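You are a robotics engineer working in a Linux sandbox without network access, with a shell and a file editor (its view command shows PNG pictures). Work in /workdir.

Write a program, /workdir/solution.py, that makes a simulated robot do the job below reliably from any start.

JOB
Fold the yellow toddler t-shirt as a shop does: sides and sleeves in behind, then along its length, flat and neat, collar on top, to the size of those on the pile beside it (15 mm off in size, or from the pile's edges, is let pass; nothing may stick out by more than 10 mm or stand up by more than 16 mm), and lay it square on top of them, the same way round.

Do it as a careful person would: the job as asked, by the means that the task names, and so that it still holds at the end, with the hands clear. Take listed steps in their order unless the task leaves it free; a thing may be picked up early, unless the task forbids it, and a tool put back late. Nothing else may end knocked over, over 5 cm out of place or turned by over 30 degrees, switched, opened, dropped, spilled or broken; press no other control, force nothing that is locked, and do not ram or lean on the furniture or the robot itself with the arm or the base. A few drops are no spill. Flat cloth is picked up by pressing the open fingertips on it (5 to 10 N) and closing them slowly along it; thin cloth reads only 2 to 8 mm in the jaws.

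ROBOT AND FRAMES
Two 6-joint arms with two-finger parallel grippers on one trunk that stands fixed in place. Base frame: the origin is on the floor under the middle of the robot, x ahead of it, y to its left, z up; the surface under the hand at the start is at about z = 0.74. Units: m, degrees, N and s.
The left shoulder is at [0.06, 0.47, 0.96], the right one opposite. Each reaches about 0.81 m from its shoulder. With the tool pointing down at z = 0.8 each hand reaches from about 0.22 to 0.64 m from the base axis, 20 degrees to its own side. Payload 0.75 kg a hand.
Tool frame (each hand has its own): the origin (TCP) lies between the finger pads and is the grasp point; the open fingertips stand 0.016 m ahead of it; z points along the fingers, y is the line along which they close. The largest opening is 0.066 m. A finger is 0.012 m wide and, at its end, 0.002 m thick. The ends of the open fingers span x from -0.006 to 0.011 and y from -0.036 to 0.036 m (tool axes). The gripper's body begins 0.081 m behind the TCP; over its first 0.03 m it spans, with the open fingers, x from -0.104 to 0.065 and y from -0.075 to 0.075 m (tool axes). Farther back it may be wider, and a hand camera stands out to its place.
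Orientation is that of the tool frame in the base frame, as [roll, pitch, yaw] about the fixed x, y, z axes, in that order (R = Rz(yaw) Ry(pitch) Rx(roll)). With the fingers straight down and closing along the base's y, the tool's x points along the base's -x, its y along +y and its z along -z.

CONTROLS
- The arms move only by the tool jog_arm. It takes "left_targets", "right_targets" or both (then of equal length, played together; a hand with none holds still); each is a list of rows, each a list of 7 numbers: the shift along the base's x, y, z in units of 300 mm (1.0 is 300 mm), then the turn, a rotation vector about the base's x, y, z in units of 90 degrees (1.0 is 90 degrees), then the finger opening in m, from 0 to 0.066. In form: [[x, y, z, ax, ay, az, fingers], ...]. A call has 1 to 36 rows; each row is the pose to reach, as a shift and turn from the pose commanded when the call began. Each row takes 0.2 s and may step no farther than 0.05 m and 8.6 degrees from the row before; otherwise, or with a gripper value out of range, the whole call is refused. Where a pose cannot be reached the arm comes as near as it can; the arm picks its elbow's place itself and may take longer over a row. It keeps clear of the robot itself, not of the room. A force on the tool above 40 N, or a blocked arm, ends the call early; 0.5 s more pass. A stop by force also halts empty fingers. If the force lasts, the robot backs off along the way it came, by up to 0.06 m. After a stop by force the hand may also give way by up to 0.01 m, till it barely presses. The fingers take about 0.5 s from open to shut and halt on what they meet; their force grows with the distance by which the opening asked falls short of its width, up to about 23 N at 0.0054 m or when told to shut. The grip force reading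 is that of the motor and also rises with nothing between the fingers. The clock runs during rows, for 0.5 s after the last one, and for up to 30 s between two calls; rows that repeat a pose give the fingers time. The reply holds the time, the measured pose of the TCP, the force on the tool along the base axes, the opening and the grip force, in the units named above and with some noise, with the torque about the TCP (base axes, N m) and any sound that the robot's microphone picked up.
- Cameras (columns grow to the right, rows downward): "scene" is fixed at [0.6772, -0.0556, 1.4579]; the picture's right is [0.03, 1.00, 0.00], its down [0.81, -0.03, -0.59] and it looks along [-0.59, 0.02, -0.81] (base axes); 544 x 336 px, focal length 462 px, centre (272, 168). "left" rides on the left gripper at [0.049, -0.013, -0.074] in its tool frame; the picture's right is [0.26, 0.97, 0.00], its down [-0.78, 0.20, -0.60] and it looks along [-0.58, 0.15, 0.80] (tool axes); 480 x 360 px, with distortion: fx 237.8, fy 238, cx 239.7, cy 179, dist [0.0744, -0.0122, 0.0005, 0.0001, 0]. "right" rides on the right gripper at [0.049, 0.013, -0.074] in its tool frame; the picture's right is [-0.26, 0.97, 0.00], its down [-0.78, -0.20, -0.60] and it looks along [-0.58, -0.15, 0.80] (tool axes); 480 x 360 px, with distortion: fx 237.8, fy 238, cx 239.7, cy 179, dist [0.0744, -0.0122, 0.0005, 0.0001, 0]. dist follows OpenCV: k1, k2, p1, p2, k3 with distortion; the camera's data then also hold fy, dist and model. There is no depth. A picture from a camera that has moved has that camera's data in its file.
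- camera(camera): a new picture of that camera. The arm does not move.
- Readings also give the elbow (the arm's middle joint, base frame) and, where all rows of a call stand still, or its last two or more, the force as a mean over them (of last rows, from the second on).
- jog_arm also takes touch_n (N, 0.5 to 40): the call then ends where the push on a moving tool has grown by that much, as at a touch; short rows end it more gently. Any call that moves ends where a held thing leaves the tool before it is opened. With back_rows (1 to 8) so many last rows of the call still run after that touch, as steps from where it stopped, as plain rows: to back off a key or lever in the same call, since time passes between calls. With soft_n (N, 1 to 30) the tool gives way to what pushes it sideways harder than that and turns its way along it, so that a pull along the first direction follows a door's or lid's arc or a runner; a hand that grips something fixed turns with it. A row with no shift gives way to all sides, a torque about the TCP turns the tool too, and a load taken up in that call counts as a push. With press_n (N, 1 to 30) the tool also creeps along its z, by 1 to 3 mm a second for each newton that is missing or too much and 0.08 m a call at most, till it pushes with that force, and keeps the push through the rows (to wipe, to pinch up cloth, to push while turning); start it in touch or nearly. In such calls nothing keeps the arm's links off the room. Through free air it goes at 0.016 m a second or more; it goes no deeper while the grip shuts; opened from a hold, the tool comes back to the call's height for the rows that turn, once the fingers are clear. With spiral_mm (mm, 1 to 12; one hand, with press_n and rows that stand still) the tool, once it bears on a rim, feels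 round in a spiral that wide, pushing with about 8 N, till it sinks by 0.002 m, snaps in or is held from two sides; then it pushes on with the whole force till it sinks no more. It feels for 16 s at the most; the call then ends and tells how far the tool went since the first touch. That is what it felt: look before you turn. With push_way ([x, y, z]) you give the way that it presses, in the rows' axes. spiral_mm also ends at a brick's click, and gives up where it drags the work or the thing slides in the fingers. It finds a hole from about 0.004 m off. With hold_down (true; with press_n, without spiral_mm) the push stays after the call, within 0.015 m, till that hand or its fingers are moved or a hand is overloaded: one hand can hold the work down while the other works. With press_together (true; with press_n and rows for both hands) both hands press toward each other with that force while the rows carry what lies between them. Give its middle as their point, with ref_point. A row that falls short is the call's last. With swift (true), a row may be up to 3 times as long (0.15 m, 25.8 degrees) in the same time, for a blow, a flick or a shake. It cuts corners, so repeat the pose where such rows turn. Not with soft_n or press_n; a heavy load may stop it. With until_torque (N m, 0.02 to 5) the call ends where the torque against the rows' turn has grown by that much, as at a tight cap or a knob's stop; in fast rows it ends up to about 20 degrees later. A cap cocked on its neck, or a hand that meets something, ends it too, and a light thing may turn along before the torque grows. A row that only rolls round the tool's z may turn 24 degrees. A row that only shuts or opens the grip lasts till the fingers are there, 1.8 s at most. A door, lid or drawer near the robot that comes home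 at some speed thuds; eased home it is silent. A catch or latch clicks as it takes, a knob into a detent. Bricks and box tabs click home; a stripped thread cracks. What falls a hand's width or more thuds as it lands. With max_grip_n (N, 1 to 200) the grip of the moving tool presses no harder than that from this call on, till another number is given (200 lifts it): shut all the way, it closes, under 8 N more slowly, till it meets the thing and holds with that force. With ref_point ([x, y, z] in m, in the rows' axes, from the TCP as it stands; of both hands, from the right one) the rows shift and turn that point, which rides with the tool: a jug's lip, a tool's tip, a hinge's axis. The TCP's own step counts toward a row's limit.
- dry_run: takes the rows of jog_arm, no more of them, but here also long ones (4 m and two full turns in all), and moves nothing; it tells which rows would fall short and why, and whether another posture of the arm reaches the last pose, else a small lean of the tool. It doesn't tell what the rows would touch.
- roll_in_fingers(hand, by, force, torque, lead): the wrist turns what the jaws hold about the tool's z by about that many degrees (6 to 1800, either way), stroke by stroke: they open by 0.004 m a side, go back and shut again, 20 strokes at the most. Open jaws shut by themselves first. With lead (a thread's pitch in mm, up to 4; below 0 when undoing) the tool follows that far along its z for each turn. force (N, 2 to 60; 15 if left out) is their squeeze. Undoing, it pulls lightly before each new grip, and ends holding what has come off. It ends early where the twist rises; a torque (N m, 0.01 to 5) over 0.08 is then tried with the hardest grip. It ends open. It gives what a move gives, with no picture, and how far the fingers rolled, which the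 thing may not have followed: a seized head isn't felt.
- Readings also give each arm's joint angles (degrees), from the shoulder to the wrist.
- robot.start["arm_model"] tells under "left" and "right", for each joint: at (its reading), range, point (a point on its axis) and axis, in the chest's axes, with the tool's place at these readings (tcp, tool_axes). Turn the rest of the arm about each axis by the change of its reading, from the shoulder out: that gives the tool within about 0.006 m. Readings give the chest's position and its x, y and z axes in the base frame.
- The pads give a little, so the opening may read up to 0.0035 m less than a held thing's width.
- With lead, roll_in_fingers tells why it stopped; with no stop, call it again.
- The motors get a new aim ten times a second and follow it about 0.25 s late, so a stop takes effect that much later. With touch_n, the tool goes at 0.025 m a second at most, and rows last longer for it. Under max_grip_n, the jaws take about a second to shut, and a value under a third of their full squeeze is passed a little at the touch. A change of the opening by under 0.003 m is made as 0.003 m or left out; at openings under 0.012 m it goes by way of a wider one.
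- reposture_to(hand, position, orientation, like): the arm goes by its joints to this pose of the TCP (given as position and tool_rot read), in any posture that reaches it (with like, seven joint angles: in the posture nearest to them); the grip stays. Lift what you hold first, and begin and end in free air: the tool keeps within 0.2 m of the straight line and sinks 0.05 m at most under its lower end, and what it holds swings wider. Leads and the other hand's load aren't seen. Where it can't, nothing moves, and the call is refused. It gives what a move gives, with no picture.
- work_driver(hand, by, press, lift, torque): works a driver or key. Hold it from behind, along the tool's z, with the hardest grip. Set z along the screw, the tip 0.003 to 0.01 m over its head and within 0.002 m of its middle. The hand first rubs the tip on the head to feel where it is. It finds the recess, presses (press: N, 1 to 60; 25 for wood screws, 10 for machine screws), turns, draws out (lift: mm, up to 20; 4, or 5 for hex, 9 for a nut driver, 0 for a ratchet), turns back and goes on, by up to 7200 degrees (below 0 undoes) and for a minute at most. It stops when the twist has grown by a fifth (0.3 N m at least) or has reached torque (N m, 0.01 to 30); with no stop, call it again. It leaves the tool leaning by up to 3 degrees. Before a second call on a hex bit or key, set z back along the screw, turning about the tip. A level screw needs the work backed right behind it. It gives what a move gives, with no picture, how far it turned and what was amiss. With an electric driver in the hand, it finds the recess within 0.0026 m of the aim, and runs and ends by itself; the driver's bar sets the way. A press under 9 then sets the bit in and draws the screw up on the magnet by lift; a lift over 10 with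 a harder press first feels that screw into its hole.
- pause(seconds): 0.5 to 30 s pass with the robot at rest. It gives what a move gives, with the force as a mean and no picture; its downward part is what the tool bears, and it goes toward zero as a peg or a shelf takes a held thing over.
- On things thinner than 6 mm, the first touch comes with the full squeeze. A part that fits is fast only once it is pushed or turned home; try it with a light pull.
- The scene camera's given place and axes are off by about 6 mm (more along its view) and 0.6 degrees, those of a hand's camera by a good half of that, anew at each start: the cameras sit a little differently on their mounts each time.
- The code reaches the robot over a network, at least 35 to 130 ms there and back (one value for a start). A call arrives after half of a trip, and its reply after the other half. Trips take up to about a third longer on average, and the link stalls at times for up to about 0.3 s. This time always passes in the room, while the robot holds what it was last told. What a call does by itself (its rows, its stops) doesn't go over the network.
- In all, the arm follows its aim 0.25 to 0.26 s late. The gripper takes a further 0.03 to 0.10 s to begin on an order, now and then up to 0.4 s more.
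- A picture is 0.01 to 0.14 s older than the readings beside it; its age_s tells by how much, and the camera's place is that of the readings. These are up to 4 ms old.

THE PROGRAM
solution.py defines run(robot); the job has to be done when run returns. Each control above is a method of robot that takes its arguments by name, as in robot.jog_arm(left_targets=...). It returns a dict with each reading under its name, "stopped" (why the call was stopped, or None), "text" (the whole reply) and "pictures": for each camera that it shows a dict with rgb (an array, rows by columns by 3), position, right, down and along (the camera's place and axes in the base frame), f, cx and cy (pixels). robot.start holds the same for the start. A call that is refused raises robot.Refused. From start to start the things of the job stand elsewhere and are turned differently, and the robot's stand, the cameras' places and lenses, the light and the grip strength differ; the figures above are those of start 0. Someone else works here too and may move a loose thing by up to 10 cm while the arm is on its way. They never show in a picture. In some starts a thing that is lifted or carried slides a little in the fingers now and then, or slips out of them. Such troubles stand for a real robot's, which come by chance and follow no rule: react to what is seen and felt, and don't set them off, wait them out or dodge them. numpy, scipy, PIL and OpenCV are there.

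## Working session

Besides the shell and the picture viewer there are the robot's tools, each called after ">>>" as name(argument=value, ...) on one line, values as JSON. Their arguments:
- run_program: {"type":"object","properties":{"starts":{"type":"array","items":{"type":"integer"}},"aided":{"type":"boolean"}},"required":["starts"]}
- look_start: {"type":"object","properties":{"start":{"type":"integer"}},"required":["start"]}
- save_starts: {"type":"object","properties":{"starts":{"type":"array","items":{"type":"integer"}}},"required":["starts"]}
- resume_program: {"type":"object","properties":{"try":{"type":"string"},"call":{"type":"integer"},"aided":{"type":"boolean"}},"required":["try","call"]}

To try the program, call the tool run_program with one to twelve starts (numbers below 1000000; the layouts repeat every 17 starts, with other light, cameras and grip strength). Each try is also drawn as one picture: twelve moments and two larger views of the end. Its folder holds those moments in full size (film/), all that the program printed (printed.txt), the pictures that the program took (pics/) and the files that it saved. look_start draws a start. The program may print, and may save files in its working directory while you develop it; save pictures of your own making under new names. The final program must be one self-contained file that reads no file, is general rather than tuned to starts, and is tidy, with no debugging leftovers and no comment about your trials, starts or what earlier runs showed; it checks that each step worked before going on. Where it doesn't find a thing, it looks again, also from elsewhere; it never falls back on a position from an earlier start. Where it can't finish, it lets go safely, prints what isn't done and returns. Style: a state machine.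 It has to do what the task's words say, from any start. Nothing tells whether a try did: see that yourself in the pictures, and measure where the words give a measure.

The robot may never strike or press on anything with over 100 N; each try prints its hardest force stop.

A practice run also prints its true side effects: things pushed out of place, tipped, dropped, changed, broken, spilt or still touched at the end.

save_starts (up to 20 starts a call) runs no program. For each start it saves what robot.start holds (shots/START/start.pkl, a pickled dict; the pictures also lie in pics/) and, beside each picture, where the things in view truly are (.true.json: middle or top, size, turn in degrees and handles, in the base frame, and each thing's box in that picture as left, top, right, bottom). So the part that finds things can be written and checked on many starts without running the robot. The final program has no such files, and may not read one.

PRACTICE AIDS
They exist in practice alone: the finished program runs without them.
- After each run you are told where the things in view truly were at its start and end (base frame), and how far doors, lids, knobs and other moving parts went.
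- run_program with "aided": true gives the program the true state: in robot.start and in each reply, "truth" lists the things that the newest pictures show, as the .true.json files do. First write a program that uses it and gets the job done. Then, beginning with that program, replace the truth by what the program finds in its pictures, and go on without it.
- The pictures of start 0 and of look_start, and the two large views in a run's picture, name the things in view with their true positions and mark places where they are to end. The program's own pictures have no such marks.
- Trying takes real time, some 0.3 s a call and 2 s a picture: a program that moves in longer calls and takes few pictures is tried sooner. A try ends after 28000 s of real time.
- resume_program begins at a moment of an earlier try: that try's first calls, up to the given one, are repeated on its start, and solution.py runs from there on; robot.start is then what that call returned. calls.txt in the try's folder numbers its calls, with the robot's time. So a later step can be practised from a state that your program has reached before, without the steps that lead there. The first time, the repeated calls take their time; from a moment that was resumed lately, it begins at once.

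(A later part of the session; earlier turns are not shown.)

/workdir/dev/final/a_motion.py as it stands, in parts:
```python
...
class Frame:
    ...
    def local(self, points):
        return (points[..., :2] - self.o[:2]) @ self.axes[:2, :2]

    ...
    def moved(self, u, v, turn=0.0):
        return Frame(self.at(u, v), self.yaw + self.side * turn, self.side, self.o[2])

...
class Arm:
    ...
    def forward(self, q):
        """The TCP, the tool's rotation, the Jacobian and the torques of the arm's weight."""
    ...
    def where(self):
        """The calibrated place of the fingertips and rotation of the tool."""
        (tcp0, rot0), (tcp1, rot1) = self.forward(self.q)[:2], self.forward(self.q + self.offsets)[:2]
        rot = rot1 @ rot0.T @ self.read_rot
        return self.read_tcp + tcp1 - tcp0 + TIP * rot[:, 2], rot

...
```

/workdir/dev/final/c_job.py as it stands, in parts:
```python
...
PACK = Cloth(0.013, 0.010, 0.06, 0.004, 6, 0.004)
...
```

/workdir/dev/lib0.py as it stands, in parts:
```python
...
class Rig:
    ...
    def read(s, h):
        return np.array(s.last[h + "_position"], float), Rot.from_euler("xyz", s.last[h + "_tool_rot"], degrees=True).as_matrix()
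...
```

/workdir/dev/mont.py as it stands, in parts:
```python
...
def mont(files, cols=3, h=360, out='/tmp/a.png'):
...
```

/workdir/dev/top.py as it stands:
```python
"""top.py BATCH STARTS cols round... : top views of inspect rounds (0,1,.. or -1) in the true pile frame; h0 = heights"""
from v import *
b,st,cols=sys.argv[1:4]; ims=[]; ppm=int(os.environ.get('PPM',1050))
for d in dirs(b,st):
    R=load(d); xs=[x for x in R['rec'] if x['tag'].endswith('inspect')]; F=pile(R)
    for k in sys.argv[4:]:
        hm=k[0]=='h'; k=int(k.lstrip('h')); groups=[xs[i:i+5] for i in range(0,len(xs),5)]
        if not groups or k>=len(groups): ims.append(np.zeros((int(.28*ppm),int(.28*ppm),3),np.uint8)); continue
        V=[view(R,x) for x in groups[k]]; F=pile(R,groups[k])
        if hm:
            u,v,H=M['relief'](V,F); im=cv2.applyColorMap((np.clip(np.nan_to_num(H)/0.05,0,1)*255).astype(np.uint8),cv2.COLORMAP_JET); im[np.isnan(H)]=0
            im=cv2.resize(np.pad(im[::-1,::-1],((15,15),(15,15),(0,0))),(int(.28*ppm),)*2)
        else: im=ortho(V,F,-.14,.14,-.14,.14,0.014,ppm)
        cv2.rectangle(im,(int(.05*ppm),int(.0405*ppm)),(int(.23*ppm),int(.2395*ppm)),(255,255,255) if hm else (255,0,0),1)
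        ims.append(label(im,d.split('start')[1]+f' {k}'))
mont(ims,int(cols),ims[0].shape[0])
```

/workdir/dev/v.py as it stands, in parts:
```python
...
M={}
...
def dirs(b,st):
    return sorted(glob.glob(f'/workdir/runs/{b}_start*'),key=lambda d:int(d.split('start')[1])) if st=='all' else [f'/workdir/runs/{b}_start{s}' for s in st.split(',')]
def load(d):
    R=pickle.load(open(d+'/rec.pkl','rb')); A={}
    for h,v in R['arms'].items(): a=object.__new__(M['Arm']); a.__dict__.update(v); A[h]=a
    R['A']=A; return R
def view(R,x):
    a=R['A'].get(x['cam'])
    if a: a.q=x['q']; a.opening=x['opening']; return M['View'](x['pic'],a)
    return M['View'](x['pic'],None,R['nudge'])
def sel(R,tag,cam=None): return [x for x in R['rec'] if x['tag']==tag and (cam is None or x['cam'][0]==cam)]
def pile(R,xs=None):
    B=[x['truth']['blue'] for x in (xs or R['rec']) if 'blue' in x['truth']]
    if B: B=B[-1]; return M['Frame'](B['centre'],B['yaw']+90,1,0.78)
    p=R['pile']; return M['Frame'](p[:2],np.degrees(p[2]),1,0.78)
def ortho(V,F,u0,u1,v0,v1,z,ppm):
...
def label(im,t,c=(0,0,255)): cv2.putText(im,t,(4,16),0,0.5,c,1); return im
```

View /tmp/a.png

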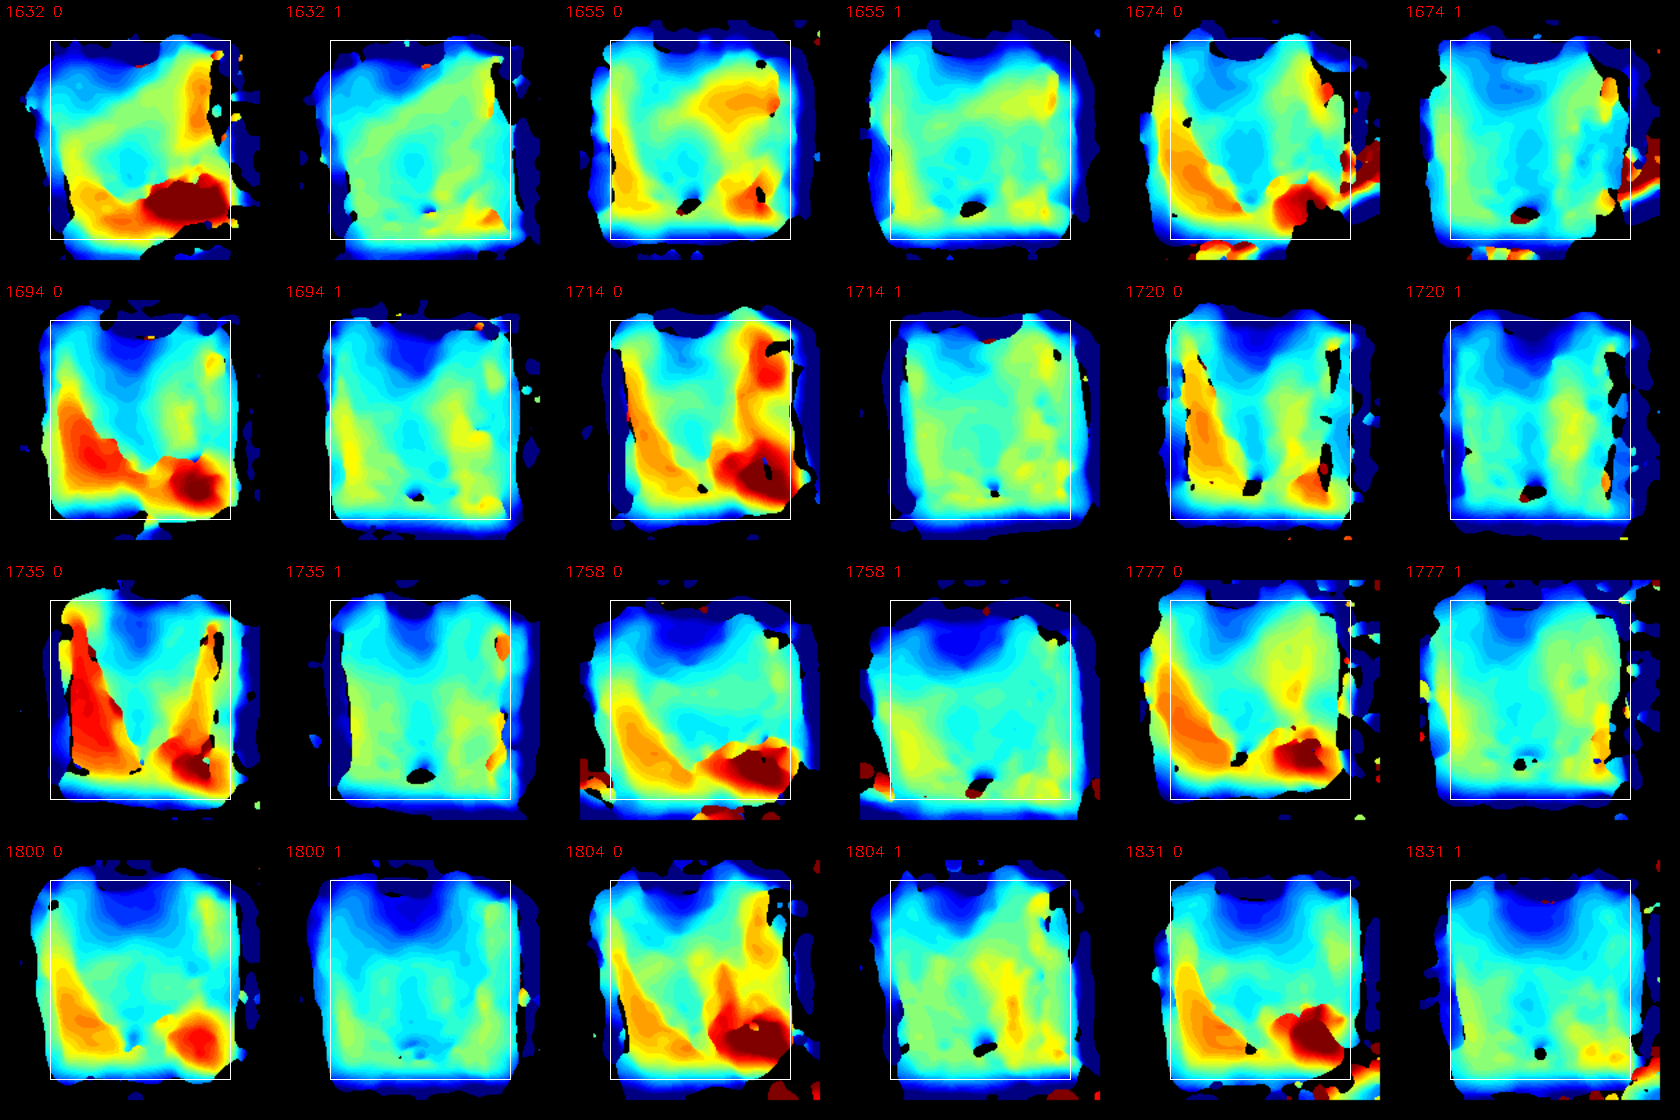

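```bash
cd /workdir/dev; cat > edge18.py <<'E'
from v import *
ims=[]
for d in dirs('018','all'):
    R=load(d); x=sel(R,'turn_over','r')[0]; V=view(R,x); p=R['pile']; F=M['Frame'](p[:2],np.degrees(p[2]),1,0.78)
    e=M['blue_edges']([V],0.78); u,v=F.local(e).T
    off=(v+0.09)[(e[:,2:]@F.V[:2]<-0.8)&(abs(u)<0.07)]
    B=[y['truth']['blue']['centre'] for y in R['rec'] if 'blue' in y['truth']]
    B0=[y for y in sel(R,'check_slide')][-1]['truth']['blue']['centre']; B1=sel(R,'turn_over','l')[-1]['truth']['blue']['centre']
    print(d[-4:],len(off),np.round(1000*np.percentile(off,[10,50,90])) if len(off) else '', 'moved start->slide',np.round(1000*(np.array(B0)-B[0])),'flip',np.round(1000*(np.array(B1)-B0)))
    ims.append(label(x['pic']['rgb'][::-1,::-1,::-1].copy(),d[-4:]))
mont(ims,4,300)
E
python3 edge18.py
```

```text
1632 95 [ 7. 10. 12.] moved start->slide [0. 0. 0.] flip [0. 0. 0.]
1655 76 [4. 6. 7.] moved start->slide [0. 0. 0.] flip [ 0. -1.  0.]
1674 90 [3. 7. 8.] moved start->slide [0. 0. 0.] flip [0. 0. 0.]
1694 56 [5. 8. 9.] moved start->slide [0. 0. 0.] flip [0. 0. 0.]
1714 90 [ 6.  9. 12.] moved start->slide [0. 0. 0.] flip [0. 0. 0.]
1720 99 [5. 7. 9.] moved start->slide [0. 0. 0.] flip [0. 0. 0.]
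1735 89 [ 5.  8. 10.] moved start->slide [0. 0. 0.] flip [0. 0. 0.]
1758 71 [5. 7. 9.] moved start->slide [0. 0. 0.] flip [0. 0. 0.]
1777 86 [ 6. 10. 12.] moved start->slide [0. 0. 0.] flip [0. 0. 0.]
1800 95 [4. 7. 9.] moved start->slide [ 0.  1. -2.] flip [0. 0. 0.]
1804 93 [ 6.  9. 12.] moved start->slide [0. 0. 0.] flip [0. 0. 0.]
1831 67 [5. 8. 9.] moved start->slide [0. 0. 0.] flip [0. 0. 0.]
```

View /tmp/a.png

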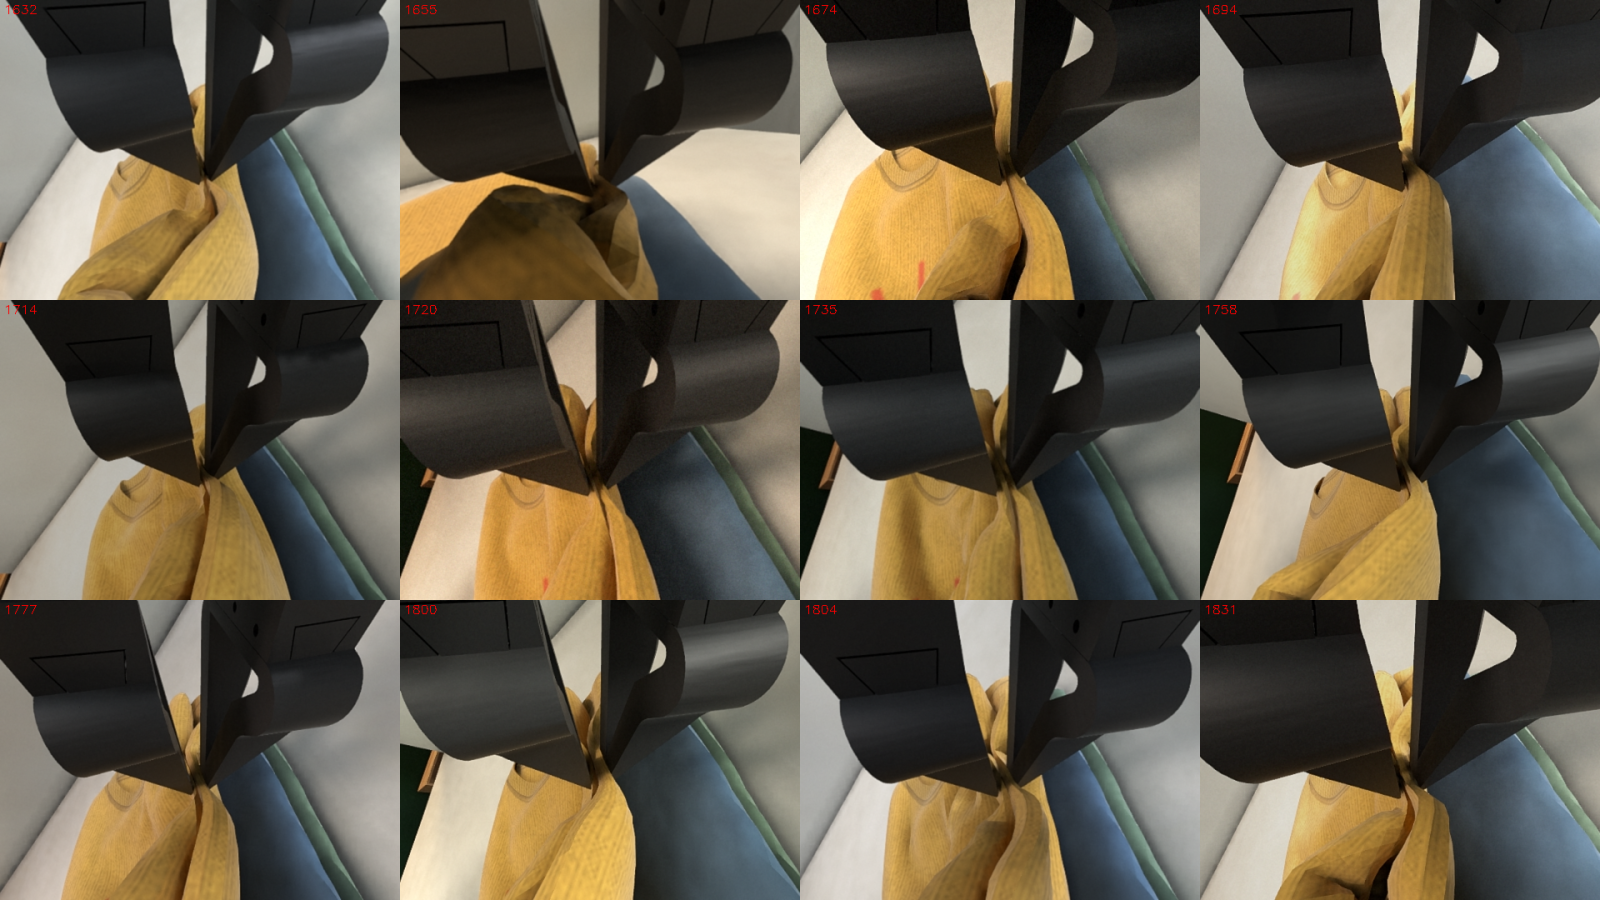

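```bash
cd /workdir/dev; PPM=1500 python3 top.py 018 all 4 1; python3 - <<'E'
import re,glob,numpy as np
for d in sorted(glob.glob('/workdir/runs/018_start*'),key=lambda d:int(d.split('start')[1])):
    L=open(d+'/log.txt').read().split('\n')
    s=[l for l in L if 'SLID' in l][-1]; t=[l for l in L if 'T inspected' in l][1]; r=[l for l in L if 'T released' in l][0]
    n=eval(re.search(r'neck (\[.*?\])',s)[1]); o=np.array(eval(re.search(r'own (\[\[.*?\]\])',s)[1]))
    out=[]
    for x in (r,t):
        n2=eval(re.search(r'neck (\[.*?\])',x)[1]); h=np.array(eval(re.search(r'hem (\[\[.*?\]\])',x)[1])); out.append((h[:,1].mean()-n2[1],(h[:,0]-n2[0]).tolist()))
    print(d[-4:],'pre',-(o[:2,1].mean()-n[1]),(o[:2,0]-n[0]).tolist(),'post',out,[re.search(r'size (\[.*?\])',l)[1] for l in L if '    PACK' in l],re.search(r'folds (\[.*?\])',[l for l in L if 'strip folds' in l][-1])[1])
E
```

```text
1632 pre 15.0 [-19, -11] post [(np.float64(11.5), [-14, -17]), (np.float64(11.5), [-12, -15])] ['[202, 159]', '[202, 159]', '[198, 160]'] [51, 78, 91, 85, 9]
1655 pre 4.0 [-9, -11] post [(np.float64(-5.5), [-3, -16]), (np.float64(-7.5), [0, -12])] ['[198, 168]', '[198, 172]', '[196, 173]'] [75, 76, 95, 90, 8]
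1674 pre 17.5 [-8, -9] post [(np.float64(11.5), [2, -7]), (np.float64(11.0), [6, -8])] ['[199, 174]', '[196, 178]'] [76, 78, 87, 94, 9]
1694 pre 13.0 [5, -9] post [(np.float64(3.0), [12, -10]), (np.float64(6.5), [14, -6])] ['[193, 170]', '[191, 174]'] [73, 83, 84, 83, 6]
1714 pre 11.0 [0, 0] post [(np.float64(0.5), [6, -1]), (np.float64(-0.5), [9, 3])] ['[194, 166]', '[195, 168]'] [66, 79, 90, 82, 8]
1720 pre 9.5 [-11, -16] post [(np.float64(-0.5), [-4, -14]), (np.float64(1.0), [1, -10])] ['[200, 168]', '[198, 171]'] [74, 76, 87, 90, 10]
1735 pre 13.0 [-4, -9] post [(np.float64(3.0), [6, -11]), (np.float64(3.5), [7, -9])] ['[198, 171]', '[197, 171]'] [72, 81, 86, 92, 8]
1758 pre 5.5 [-9, -10] post [(np.float64(7.0), [-6, -9]), (np.float64(6.5), [-5, -4])] ['[200, 167]', '[199, 170]'] [64, 78, 94, 89, 13]
1777 pre 13.5 [-16, -22] post [(np.float64(7.0), [-9, -17]), (np.float64(8.0), [-9, -17])] ['[199, 170]', '[201, 173]'] [78, 76, 85, 92, 10]
1800 pre 4.5 [-5, -6] post [(np.float64(-1.0), [4, -5]), (np.float64(-5.0), [10, 0])] ['[197, 173]', '[195, 175]'] [80, 82, 86, 85, 7]
1804 pre 10.5 [-13, -14] post [(np.float64(-0.5), [-12, -13]), (np.float64(-0.5), [-10, -12])] ['[201, 169]', '[202, 173]'] [74, 76, 82, 95, 13]
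1831 pre 15.5 [-3, 1] post [(np.float64(0.0), [-1, -1]), (np.float64(1.0), [1, 2])] ['[196, 174]', '[195, 175]'] [78, 72, 88, 95, 8]
```

View /tmp/a.png

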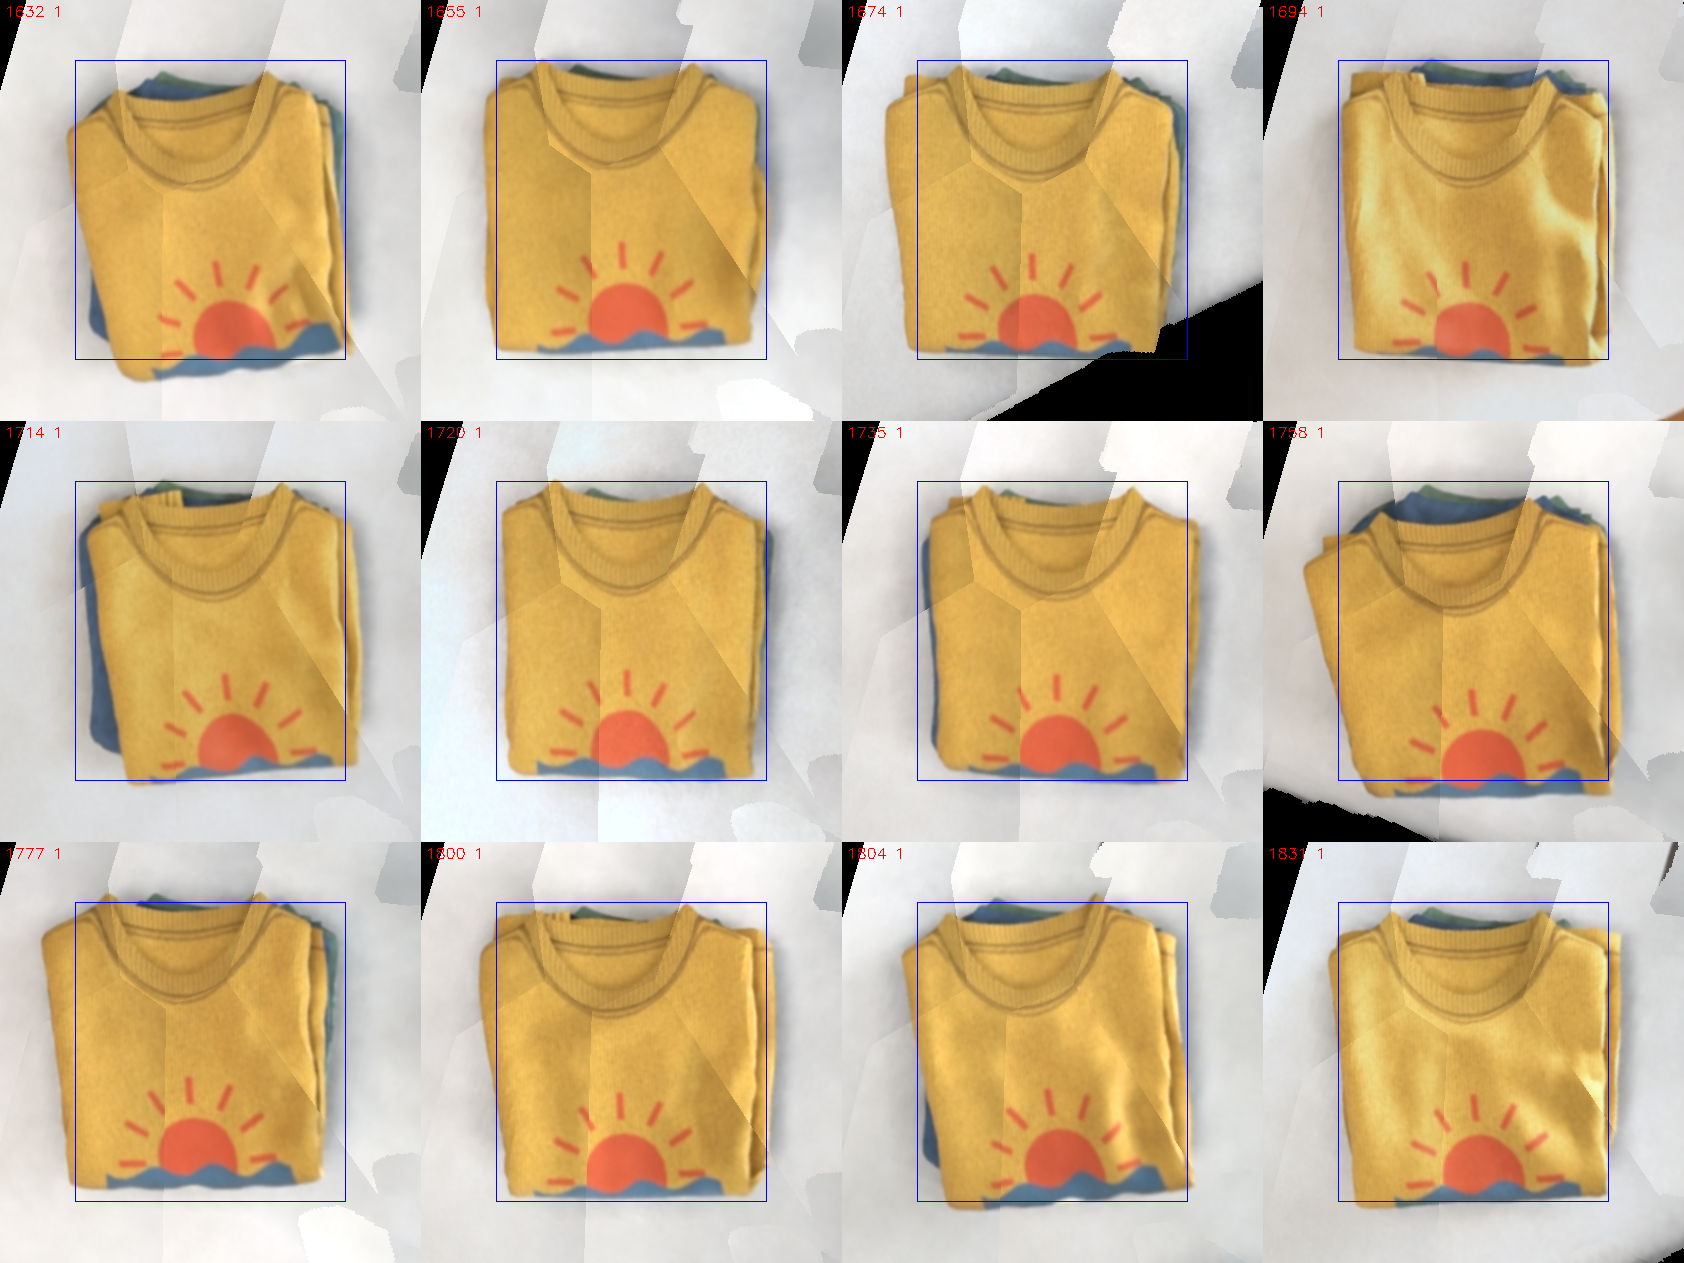

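```bash
cd /workdir/dev; cat > pre.py <<'E'
from v import *
b,st,cols=sys.argv[1:4]; ims=[]; ppm=1500
for d in dirs(b,st):
    R=load(d); xs=sel(R,'check_slide')[-4:]; F=pile(R,xs).moved(0,0.19); F.o[2]=0.74
    im=ortho([view(R,x) for x in xs[:2]],F,-.14,.14,-.14,.14,0.014,ppm)
    cv2.rectangle(im,(int(.05*ppm),int(.0405*ppm)),(int(.23*ppm),int(.2395*ppm)),(255,0,0),1)
    ims.append(label(im,d.split('start')[1]))
mont(ims,int(cols),ims[0].shape[0])
E
python3 pre.py 018 all 4
```

```text
(no output)
```

View /tmp/a.png

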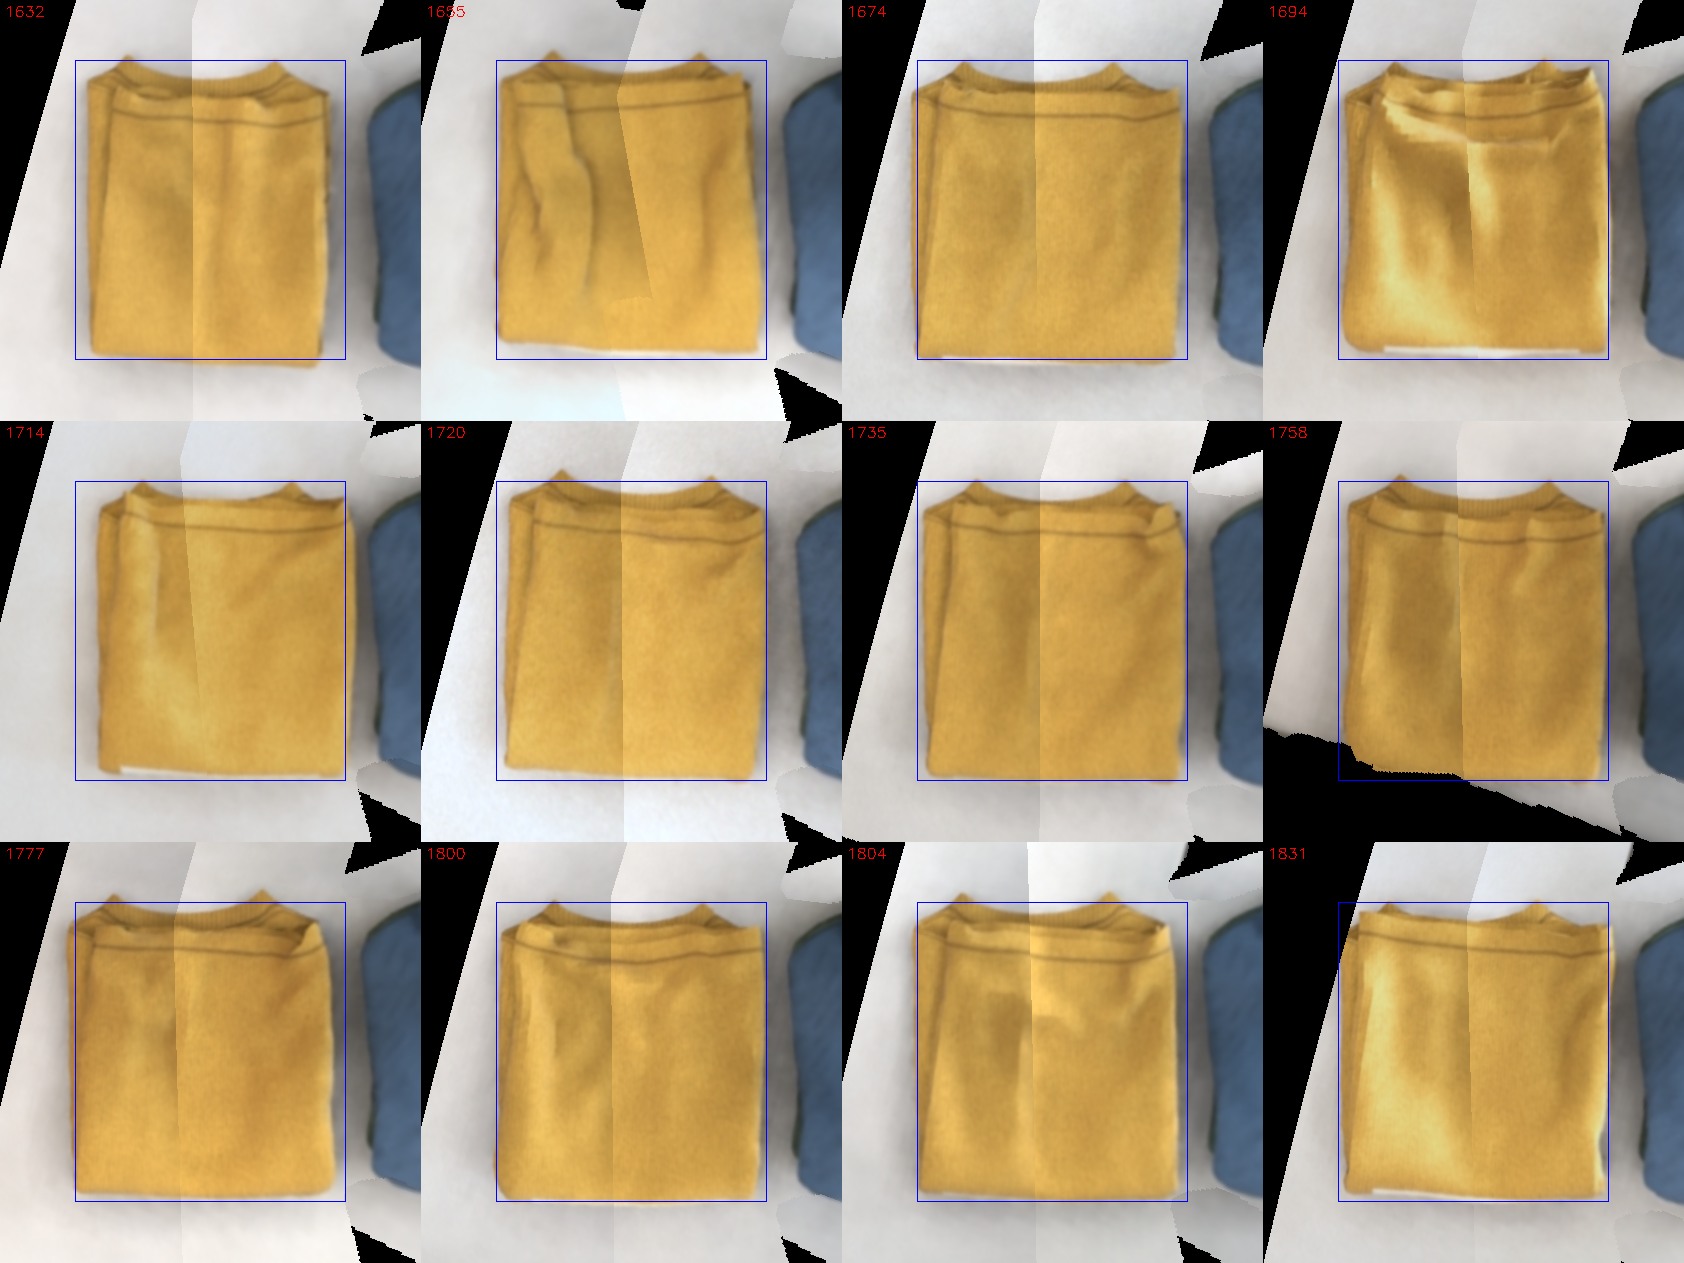

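```bash
cd /workdir/dev; cat > comp.py <<'E'
from v import *
R=load('/workdir/runs/018_start1804'); a=R['A']['right']
np.set_printoptions(precision=2,suppress=True)
for q in ([-4,15,125,-1,42,15],[10,30,100,0,50,15],[15,3,138,0,38,40]):
    tcp,rot,J,_=a.forward(np.radians(q)); C=J@np.diag(a.GIVE)@J[:3].T
    print(tcp); print(1000*C[:3]); print('friction N', np.linalg.solve(J.T,np.diag(a.FRICTION/a.GIVE))[:3])
E
python3 comp.py; grep -A1 "tests\]\|tests.steer" /workdir/runs/018_start1720/log.txt | grep "tip=" | sed -n 1,19p | cut -c1-130
```

```text
[ 0.38 -0.49  0.8 ]
[[ 1.63 -0.05  0.58]
 [-0.05  0.79 -0.04]
 [ 0.58 -0.04  0.59]]
friction N [[ 0.18  6.3  -6.26  0.01  0.11  0.01]
 [ 2.55 -0.44  0.44  0.02 -0.01  0.25]
 [ 0.   -7.52 -0.85  0.01  0.22 -0.01]]
[ 0.48 -0.4   0.8 ]
[[1.48 0.03 0.72]
 [0.03 1.3  0.13]
 [0.72 0.13 1.01]]
friction N [[-0.34  6.78 -7.44  0.    0.15 -0.03]
 [ 1.91  1.2  -1.31 -0.    0.03  0.2 ]
 [-0.   -5.78 -0.65  0.    0.17 -0.  ]]
[ 0.32 -0.4   0.82]
[[1.56 0.26 0.55]
 [0.26 0.66 0.15]
 [0.55 0.15 0.47]]
friction N [[-0.82  6.82 -5.57  0.    0.07 -0.09]
 [ 3.06  1.83 -1.49 -0.01  0.02  0.32]
 [ 0.   -8.72 -1.38 -0.    0.27  0.  ]]
    r tip=[0.5208, -0.3819, 0.7879] err=[-2.7, -0.8, 0.9] rerr=[-0.1, 0.4, 0.1] F=[-4.2, 0.7, 20.2] o=0.0655 g=0.0 q=[10, 35, 89, 
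    r tip=[0.5218, -0.3832, 0.7882] err=[-6.6, 12.2, 1.2] rerr=[0.3, 1.0, 1.0] F=[-7.3, 3.5, 15.3] o=0.0657 g=0.1 q=[10, 36, 88, 4
    r tip=[0.5284, -0.3911, 0.7874] err=[-0.0, 4.2, 0.4] rerr=[0.3, 1.2, 0.4] F=[-4.9, 3.9, 12.6] o=0.0655 g=0.1 q=[8, 37, 86, 4, 
    r tip=[0.5305, -0.394, 0.7874] err=[2.1, 1.3, 0.4] rerr=[0.3, 0.8, 0.2] F=[-2.5, 4.8, 11.4] o=0.0655 g=0.0 q=[8, 37, 86, 4, 58
    r tip=[0.5277, -0.3966, 0.8365] err=[-0.7, -1.3, -3.5] rerr=[-0.0, 0.5, 0.3] F=[-0.1, -0.5, -0.9] o=0.0658 g=0.0 q=[8, 31, 85,
    r tip=[0.4853, -0.3939, 0.7881] err=[-0.4, 0.3, 1.1] rerr=[-0.1, 0.1, -0.0] F=[0.4, -0.5, 7.4] o=0.0658 g=0.0 q=[9, 29, 100, 4
    r tip=[0.4976, -0.3908, 0.7887] err=[-2.3, -1.5, 1.7] rerr=[-0.1, 0.5, -0.2] F=[-6.6, -1.4, 3.4] o=0.0657 g=0.0 q=[9, 31, 96, 
    r tip=[0.4993, -0.3899, 0.7888] err=[-0.6, -0.6, 1.8] rerr=[-0.1, 0.7, -0.2] F=[-6.5, -1.7, 3.3] o=0.0657 g=0.1 q=[9, 32, 95, 
    r tip=[0.4997, -0.389, 0.8385] err=[-0.2, 0.3, -1.5] rerr=[-0.2, 0.2, -0.1] F=[-0.3, -0.8, -2.1] o=0.0658 g=0.1 q=[10, 26, 93,
    r tip=[0.4839, -0.3947, 0.7885] err=[-1.8, -0.5, 1.5] rerr=[-0.0, 0.2, 0.4] F=[-0.9, -0.4, 13.4] o=0.0658 g=0.7 q=[9, 29, 100,
    r tip=[0.4823, -0.3923, 0.7896] err=[1.5, -12.3, 2.6] rerr=[-0.3, 0.2, -0.9] F=[4.7, -3.4, 6.8] o=0.0658 g=0.0 q=[10, 29, 100,
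    r tip=[0.4785, -0.3787, 0.7889] err=[-2.3, 1.3, 1.9] rerr=[-0.4, 0.3, 0.5] F=[2.3, -3.1, 5.2] o=0.0658 g=0.1 q=[12, 29, 100, 3
    r tip=[0.4779, -0.3785, 0.789] err=[-2.9, 1.5, 2.0] rerr=[-0.4, 0.5, 0.1] F=[-0.7, -4.0, 3.8] o=0.0658 g=0.0 q=[12, 29, 100, 3
    r tip=[0.4795, -0.3775, 0.8393] err=[-1.3, 2.5, -0.7] rerr=[-0.0, 0.2, 0.3] F=[-1.5, 0.7, -2.5] o=0.0658 g=0.0 q=[12, 24, 98, 
    r tip=[0.4828, -0.3958, 0.7866] err=[-2.9, -1.6, -0.4] rerr=[0.1, 0.6, -0.5] F=[-2.7, -1.0, 18.7] o=0.0655 g=0.0 q=[9, 29, 100
    r tip=[0.471, -0.3987, 0.7876] err=[-0.5, 0.4, 0.6] rerr=[0.1, 0.2, 0.1] F=[5.1, 1.9, 4.0] o=0.066 g=0.4 q=[9, 27, 104, 4, 50,
    r tip=[0.4719, -0.3996, 0.84] err=[0.4, -0.6, 0.0] rerr=[-0.2, -0.0, -0.0] F=[0.6, 0.0, -1.7] o=0.0658 g=0.1 q=[9, 21, 101, 3,
    r tip=[0.4858, -0.3927, 0.7895] err=[0.2, 1.4, 2.5] rerr=[0.1, -0.3, 0.5] F=[-1.5, 0.2, 9.1] o=0.0658 g=0.2 q=[9, 29, 100, 4, 
    r tip=[0.4835, -0.3931, 0.7893] err=[-2.2, 1.1, 2.3] rerr=[0.0, 0.3, 0.6] F=[-0.7, -0.1, 7.9] o=0.0658 g=0.2 q=[9, 29, 100, 4,
```

```bash
cd /workdir/dev; cat > bump.py <<'E'
from v import *
import scipy.ndimage as ndi
for d in dirs(sys.argv[1],'all'):
    R=load(d); xs=[x for x in R['rec'] if x['tag'].endswith('inspect')]; p=R['pile']
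    if not p: continue
    F=M['Frame'](p[:2],np.degrees(p[2]),1,0.78)
    for k in range(0,len(xs),5):
        g=xs[k:k+5]; u,v,H=M['relief']([view(R,x) for x in g],F); T=g[0]['truth']['yellow']['top_z']-.78
        ins=(u>-0.09)&(u<0.075)&(abs(v)<0.085); lev=np.nanmedian(H[ins]); o=[]
        for w in (7,11):
            B=np.where(ins,ndi.grey_opening(np.nan_to_num(H),w),0); i=np.unravel_index(B.argmax(),B.shape); o.append(f"{1000*B.max():.0f} at {1000*u[i]:.0f},{1000*v[i]:.0f}")
        print(d[-4:],k//5,f"true {1000*T:.0f} level {1000*lev:.0f}",o)
E
python3 bump.py 018
```

```text
1632 0 true 73 level 27 ['64 at -61,-64', '64 at -61,-64']
1632 1 true 36 level 22 ['34 at -80,-75', '31 at -84,-72']
1632 2 true 34 level 24 ['34 at -75,-61', '33 at -77,-60']
1655 0 true 45 level 27 ['39 at -73,-69', '39 at -69,-60']
1655 1 true 32 level 22 ['31 at 29,-77', '30 at 27,-76']
1655 2 true 35 level 21 ['34 at -60,-40', '33 at -64,-40']
1674 0 true 55 level 24 ['46 at -64,-47', '45 at -69,-47']
1674 1 true 31 level 19 ['49 at -47,-84', '36 at -51,-84']
1674 2 true 34 level 19 ['64 at -81,25', '37 at -67,-64']
1694 0 true 57 level 24 ['54 at -76,-59', '49 at -79,-64']
1694 1 true 31 level 21 ['31 at -52,67', '30 at -61,63']
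1694 2 true 38 level 25 ['39 at 4,68', '37 at 8,-48']
1714 0 true 61 level 28 ['55 at -65,-64', '54 at -67,-64']
1714 1 true 30 level 24 ['30 at 44,-69', '28 at 43,-72']
1714 2 true 30 level 24 ['30 at -65,-43', '28 at -72,-40']
1720 0 true 43 level 24 ['39 at -69,-57', '37 at -73,-57']
1720 1 true 31 level 19 ['28 at -36,-32', '28 at -32,-35']
1720 2 true 35 level 24 ['42 at -57,-61', '33 at -35,-25']
1735 0 true 54 level 28 ['52 at -69,-68', '48 at -68,-61']
1735 1 true 31 level 22 ['37 at 48,-84', '27 at -64,49']
1735 2 true 35 level 22 ['40 at -59,-63', '33 at -49,61']
1758 0 true 61 level 22 ['55 at -75,-65', '54 at -77,-69']
1758 1 true 31 level 21 ['30 at -67,65', '28 at -89,-76']
1758 2 true 37 level 22 ['37 at -64,-65', '36 at -67,-64']
1777 0 true 57 level 27 ['51 at -72,-60', '49 at -72,-56']
1777 1 true 32 level 22 ['34 at -49,-67', '31 at -63,-73']
1777 2 true 39 level 28 ['40 at -41,-41', '40 at -37,-44']
1800 0 true 47 level 22 ['43 at -71,-64', '42 at -75,-69']
1800 1 true 31 level 19 ['27 at -61,68', '25 at -80,-65']
1800 2 true 38 level 24 ['39 at -5,-25', '37 at -9,-27']
1804 0 true 65 level 28 ['60 at -69,-71', '57 at -72,-75']
1804 1 true 31 level 24 ['33 at -63,-47', '31 at -69,-47']
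1804 2 true 34 level 27 ['37 at -31,59', '36 at -39,59']
1831 0 true 57 level 22 ['58 at -59,-67', '52 at -64,-68']
1831 1 true 31 level 21 ['31 at -83,-79', '30 at -84,-81']
1831 2 true 35 level 22 ['34 at -68,-55', '33 at -72,-60']
```

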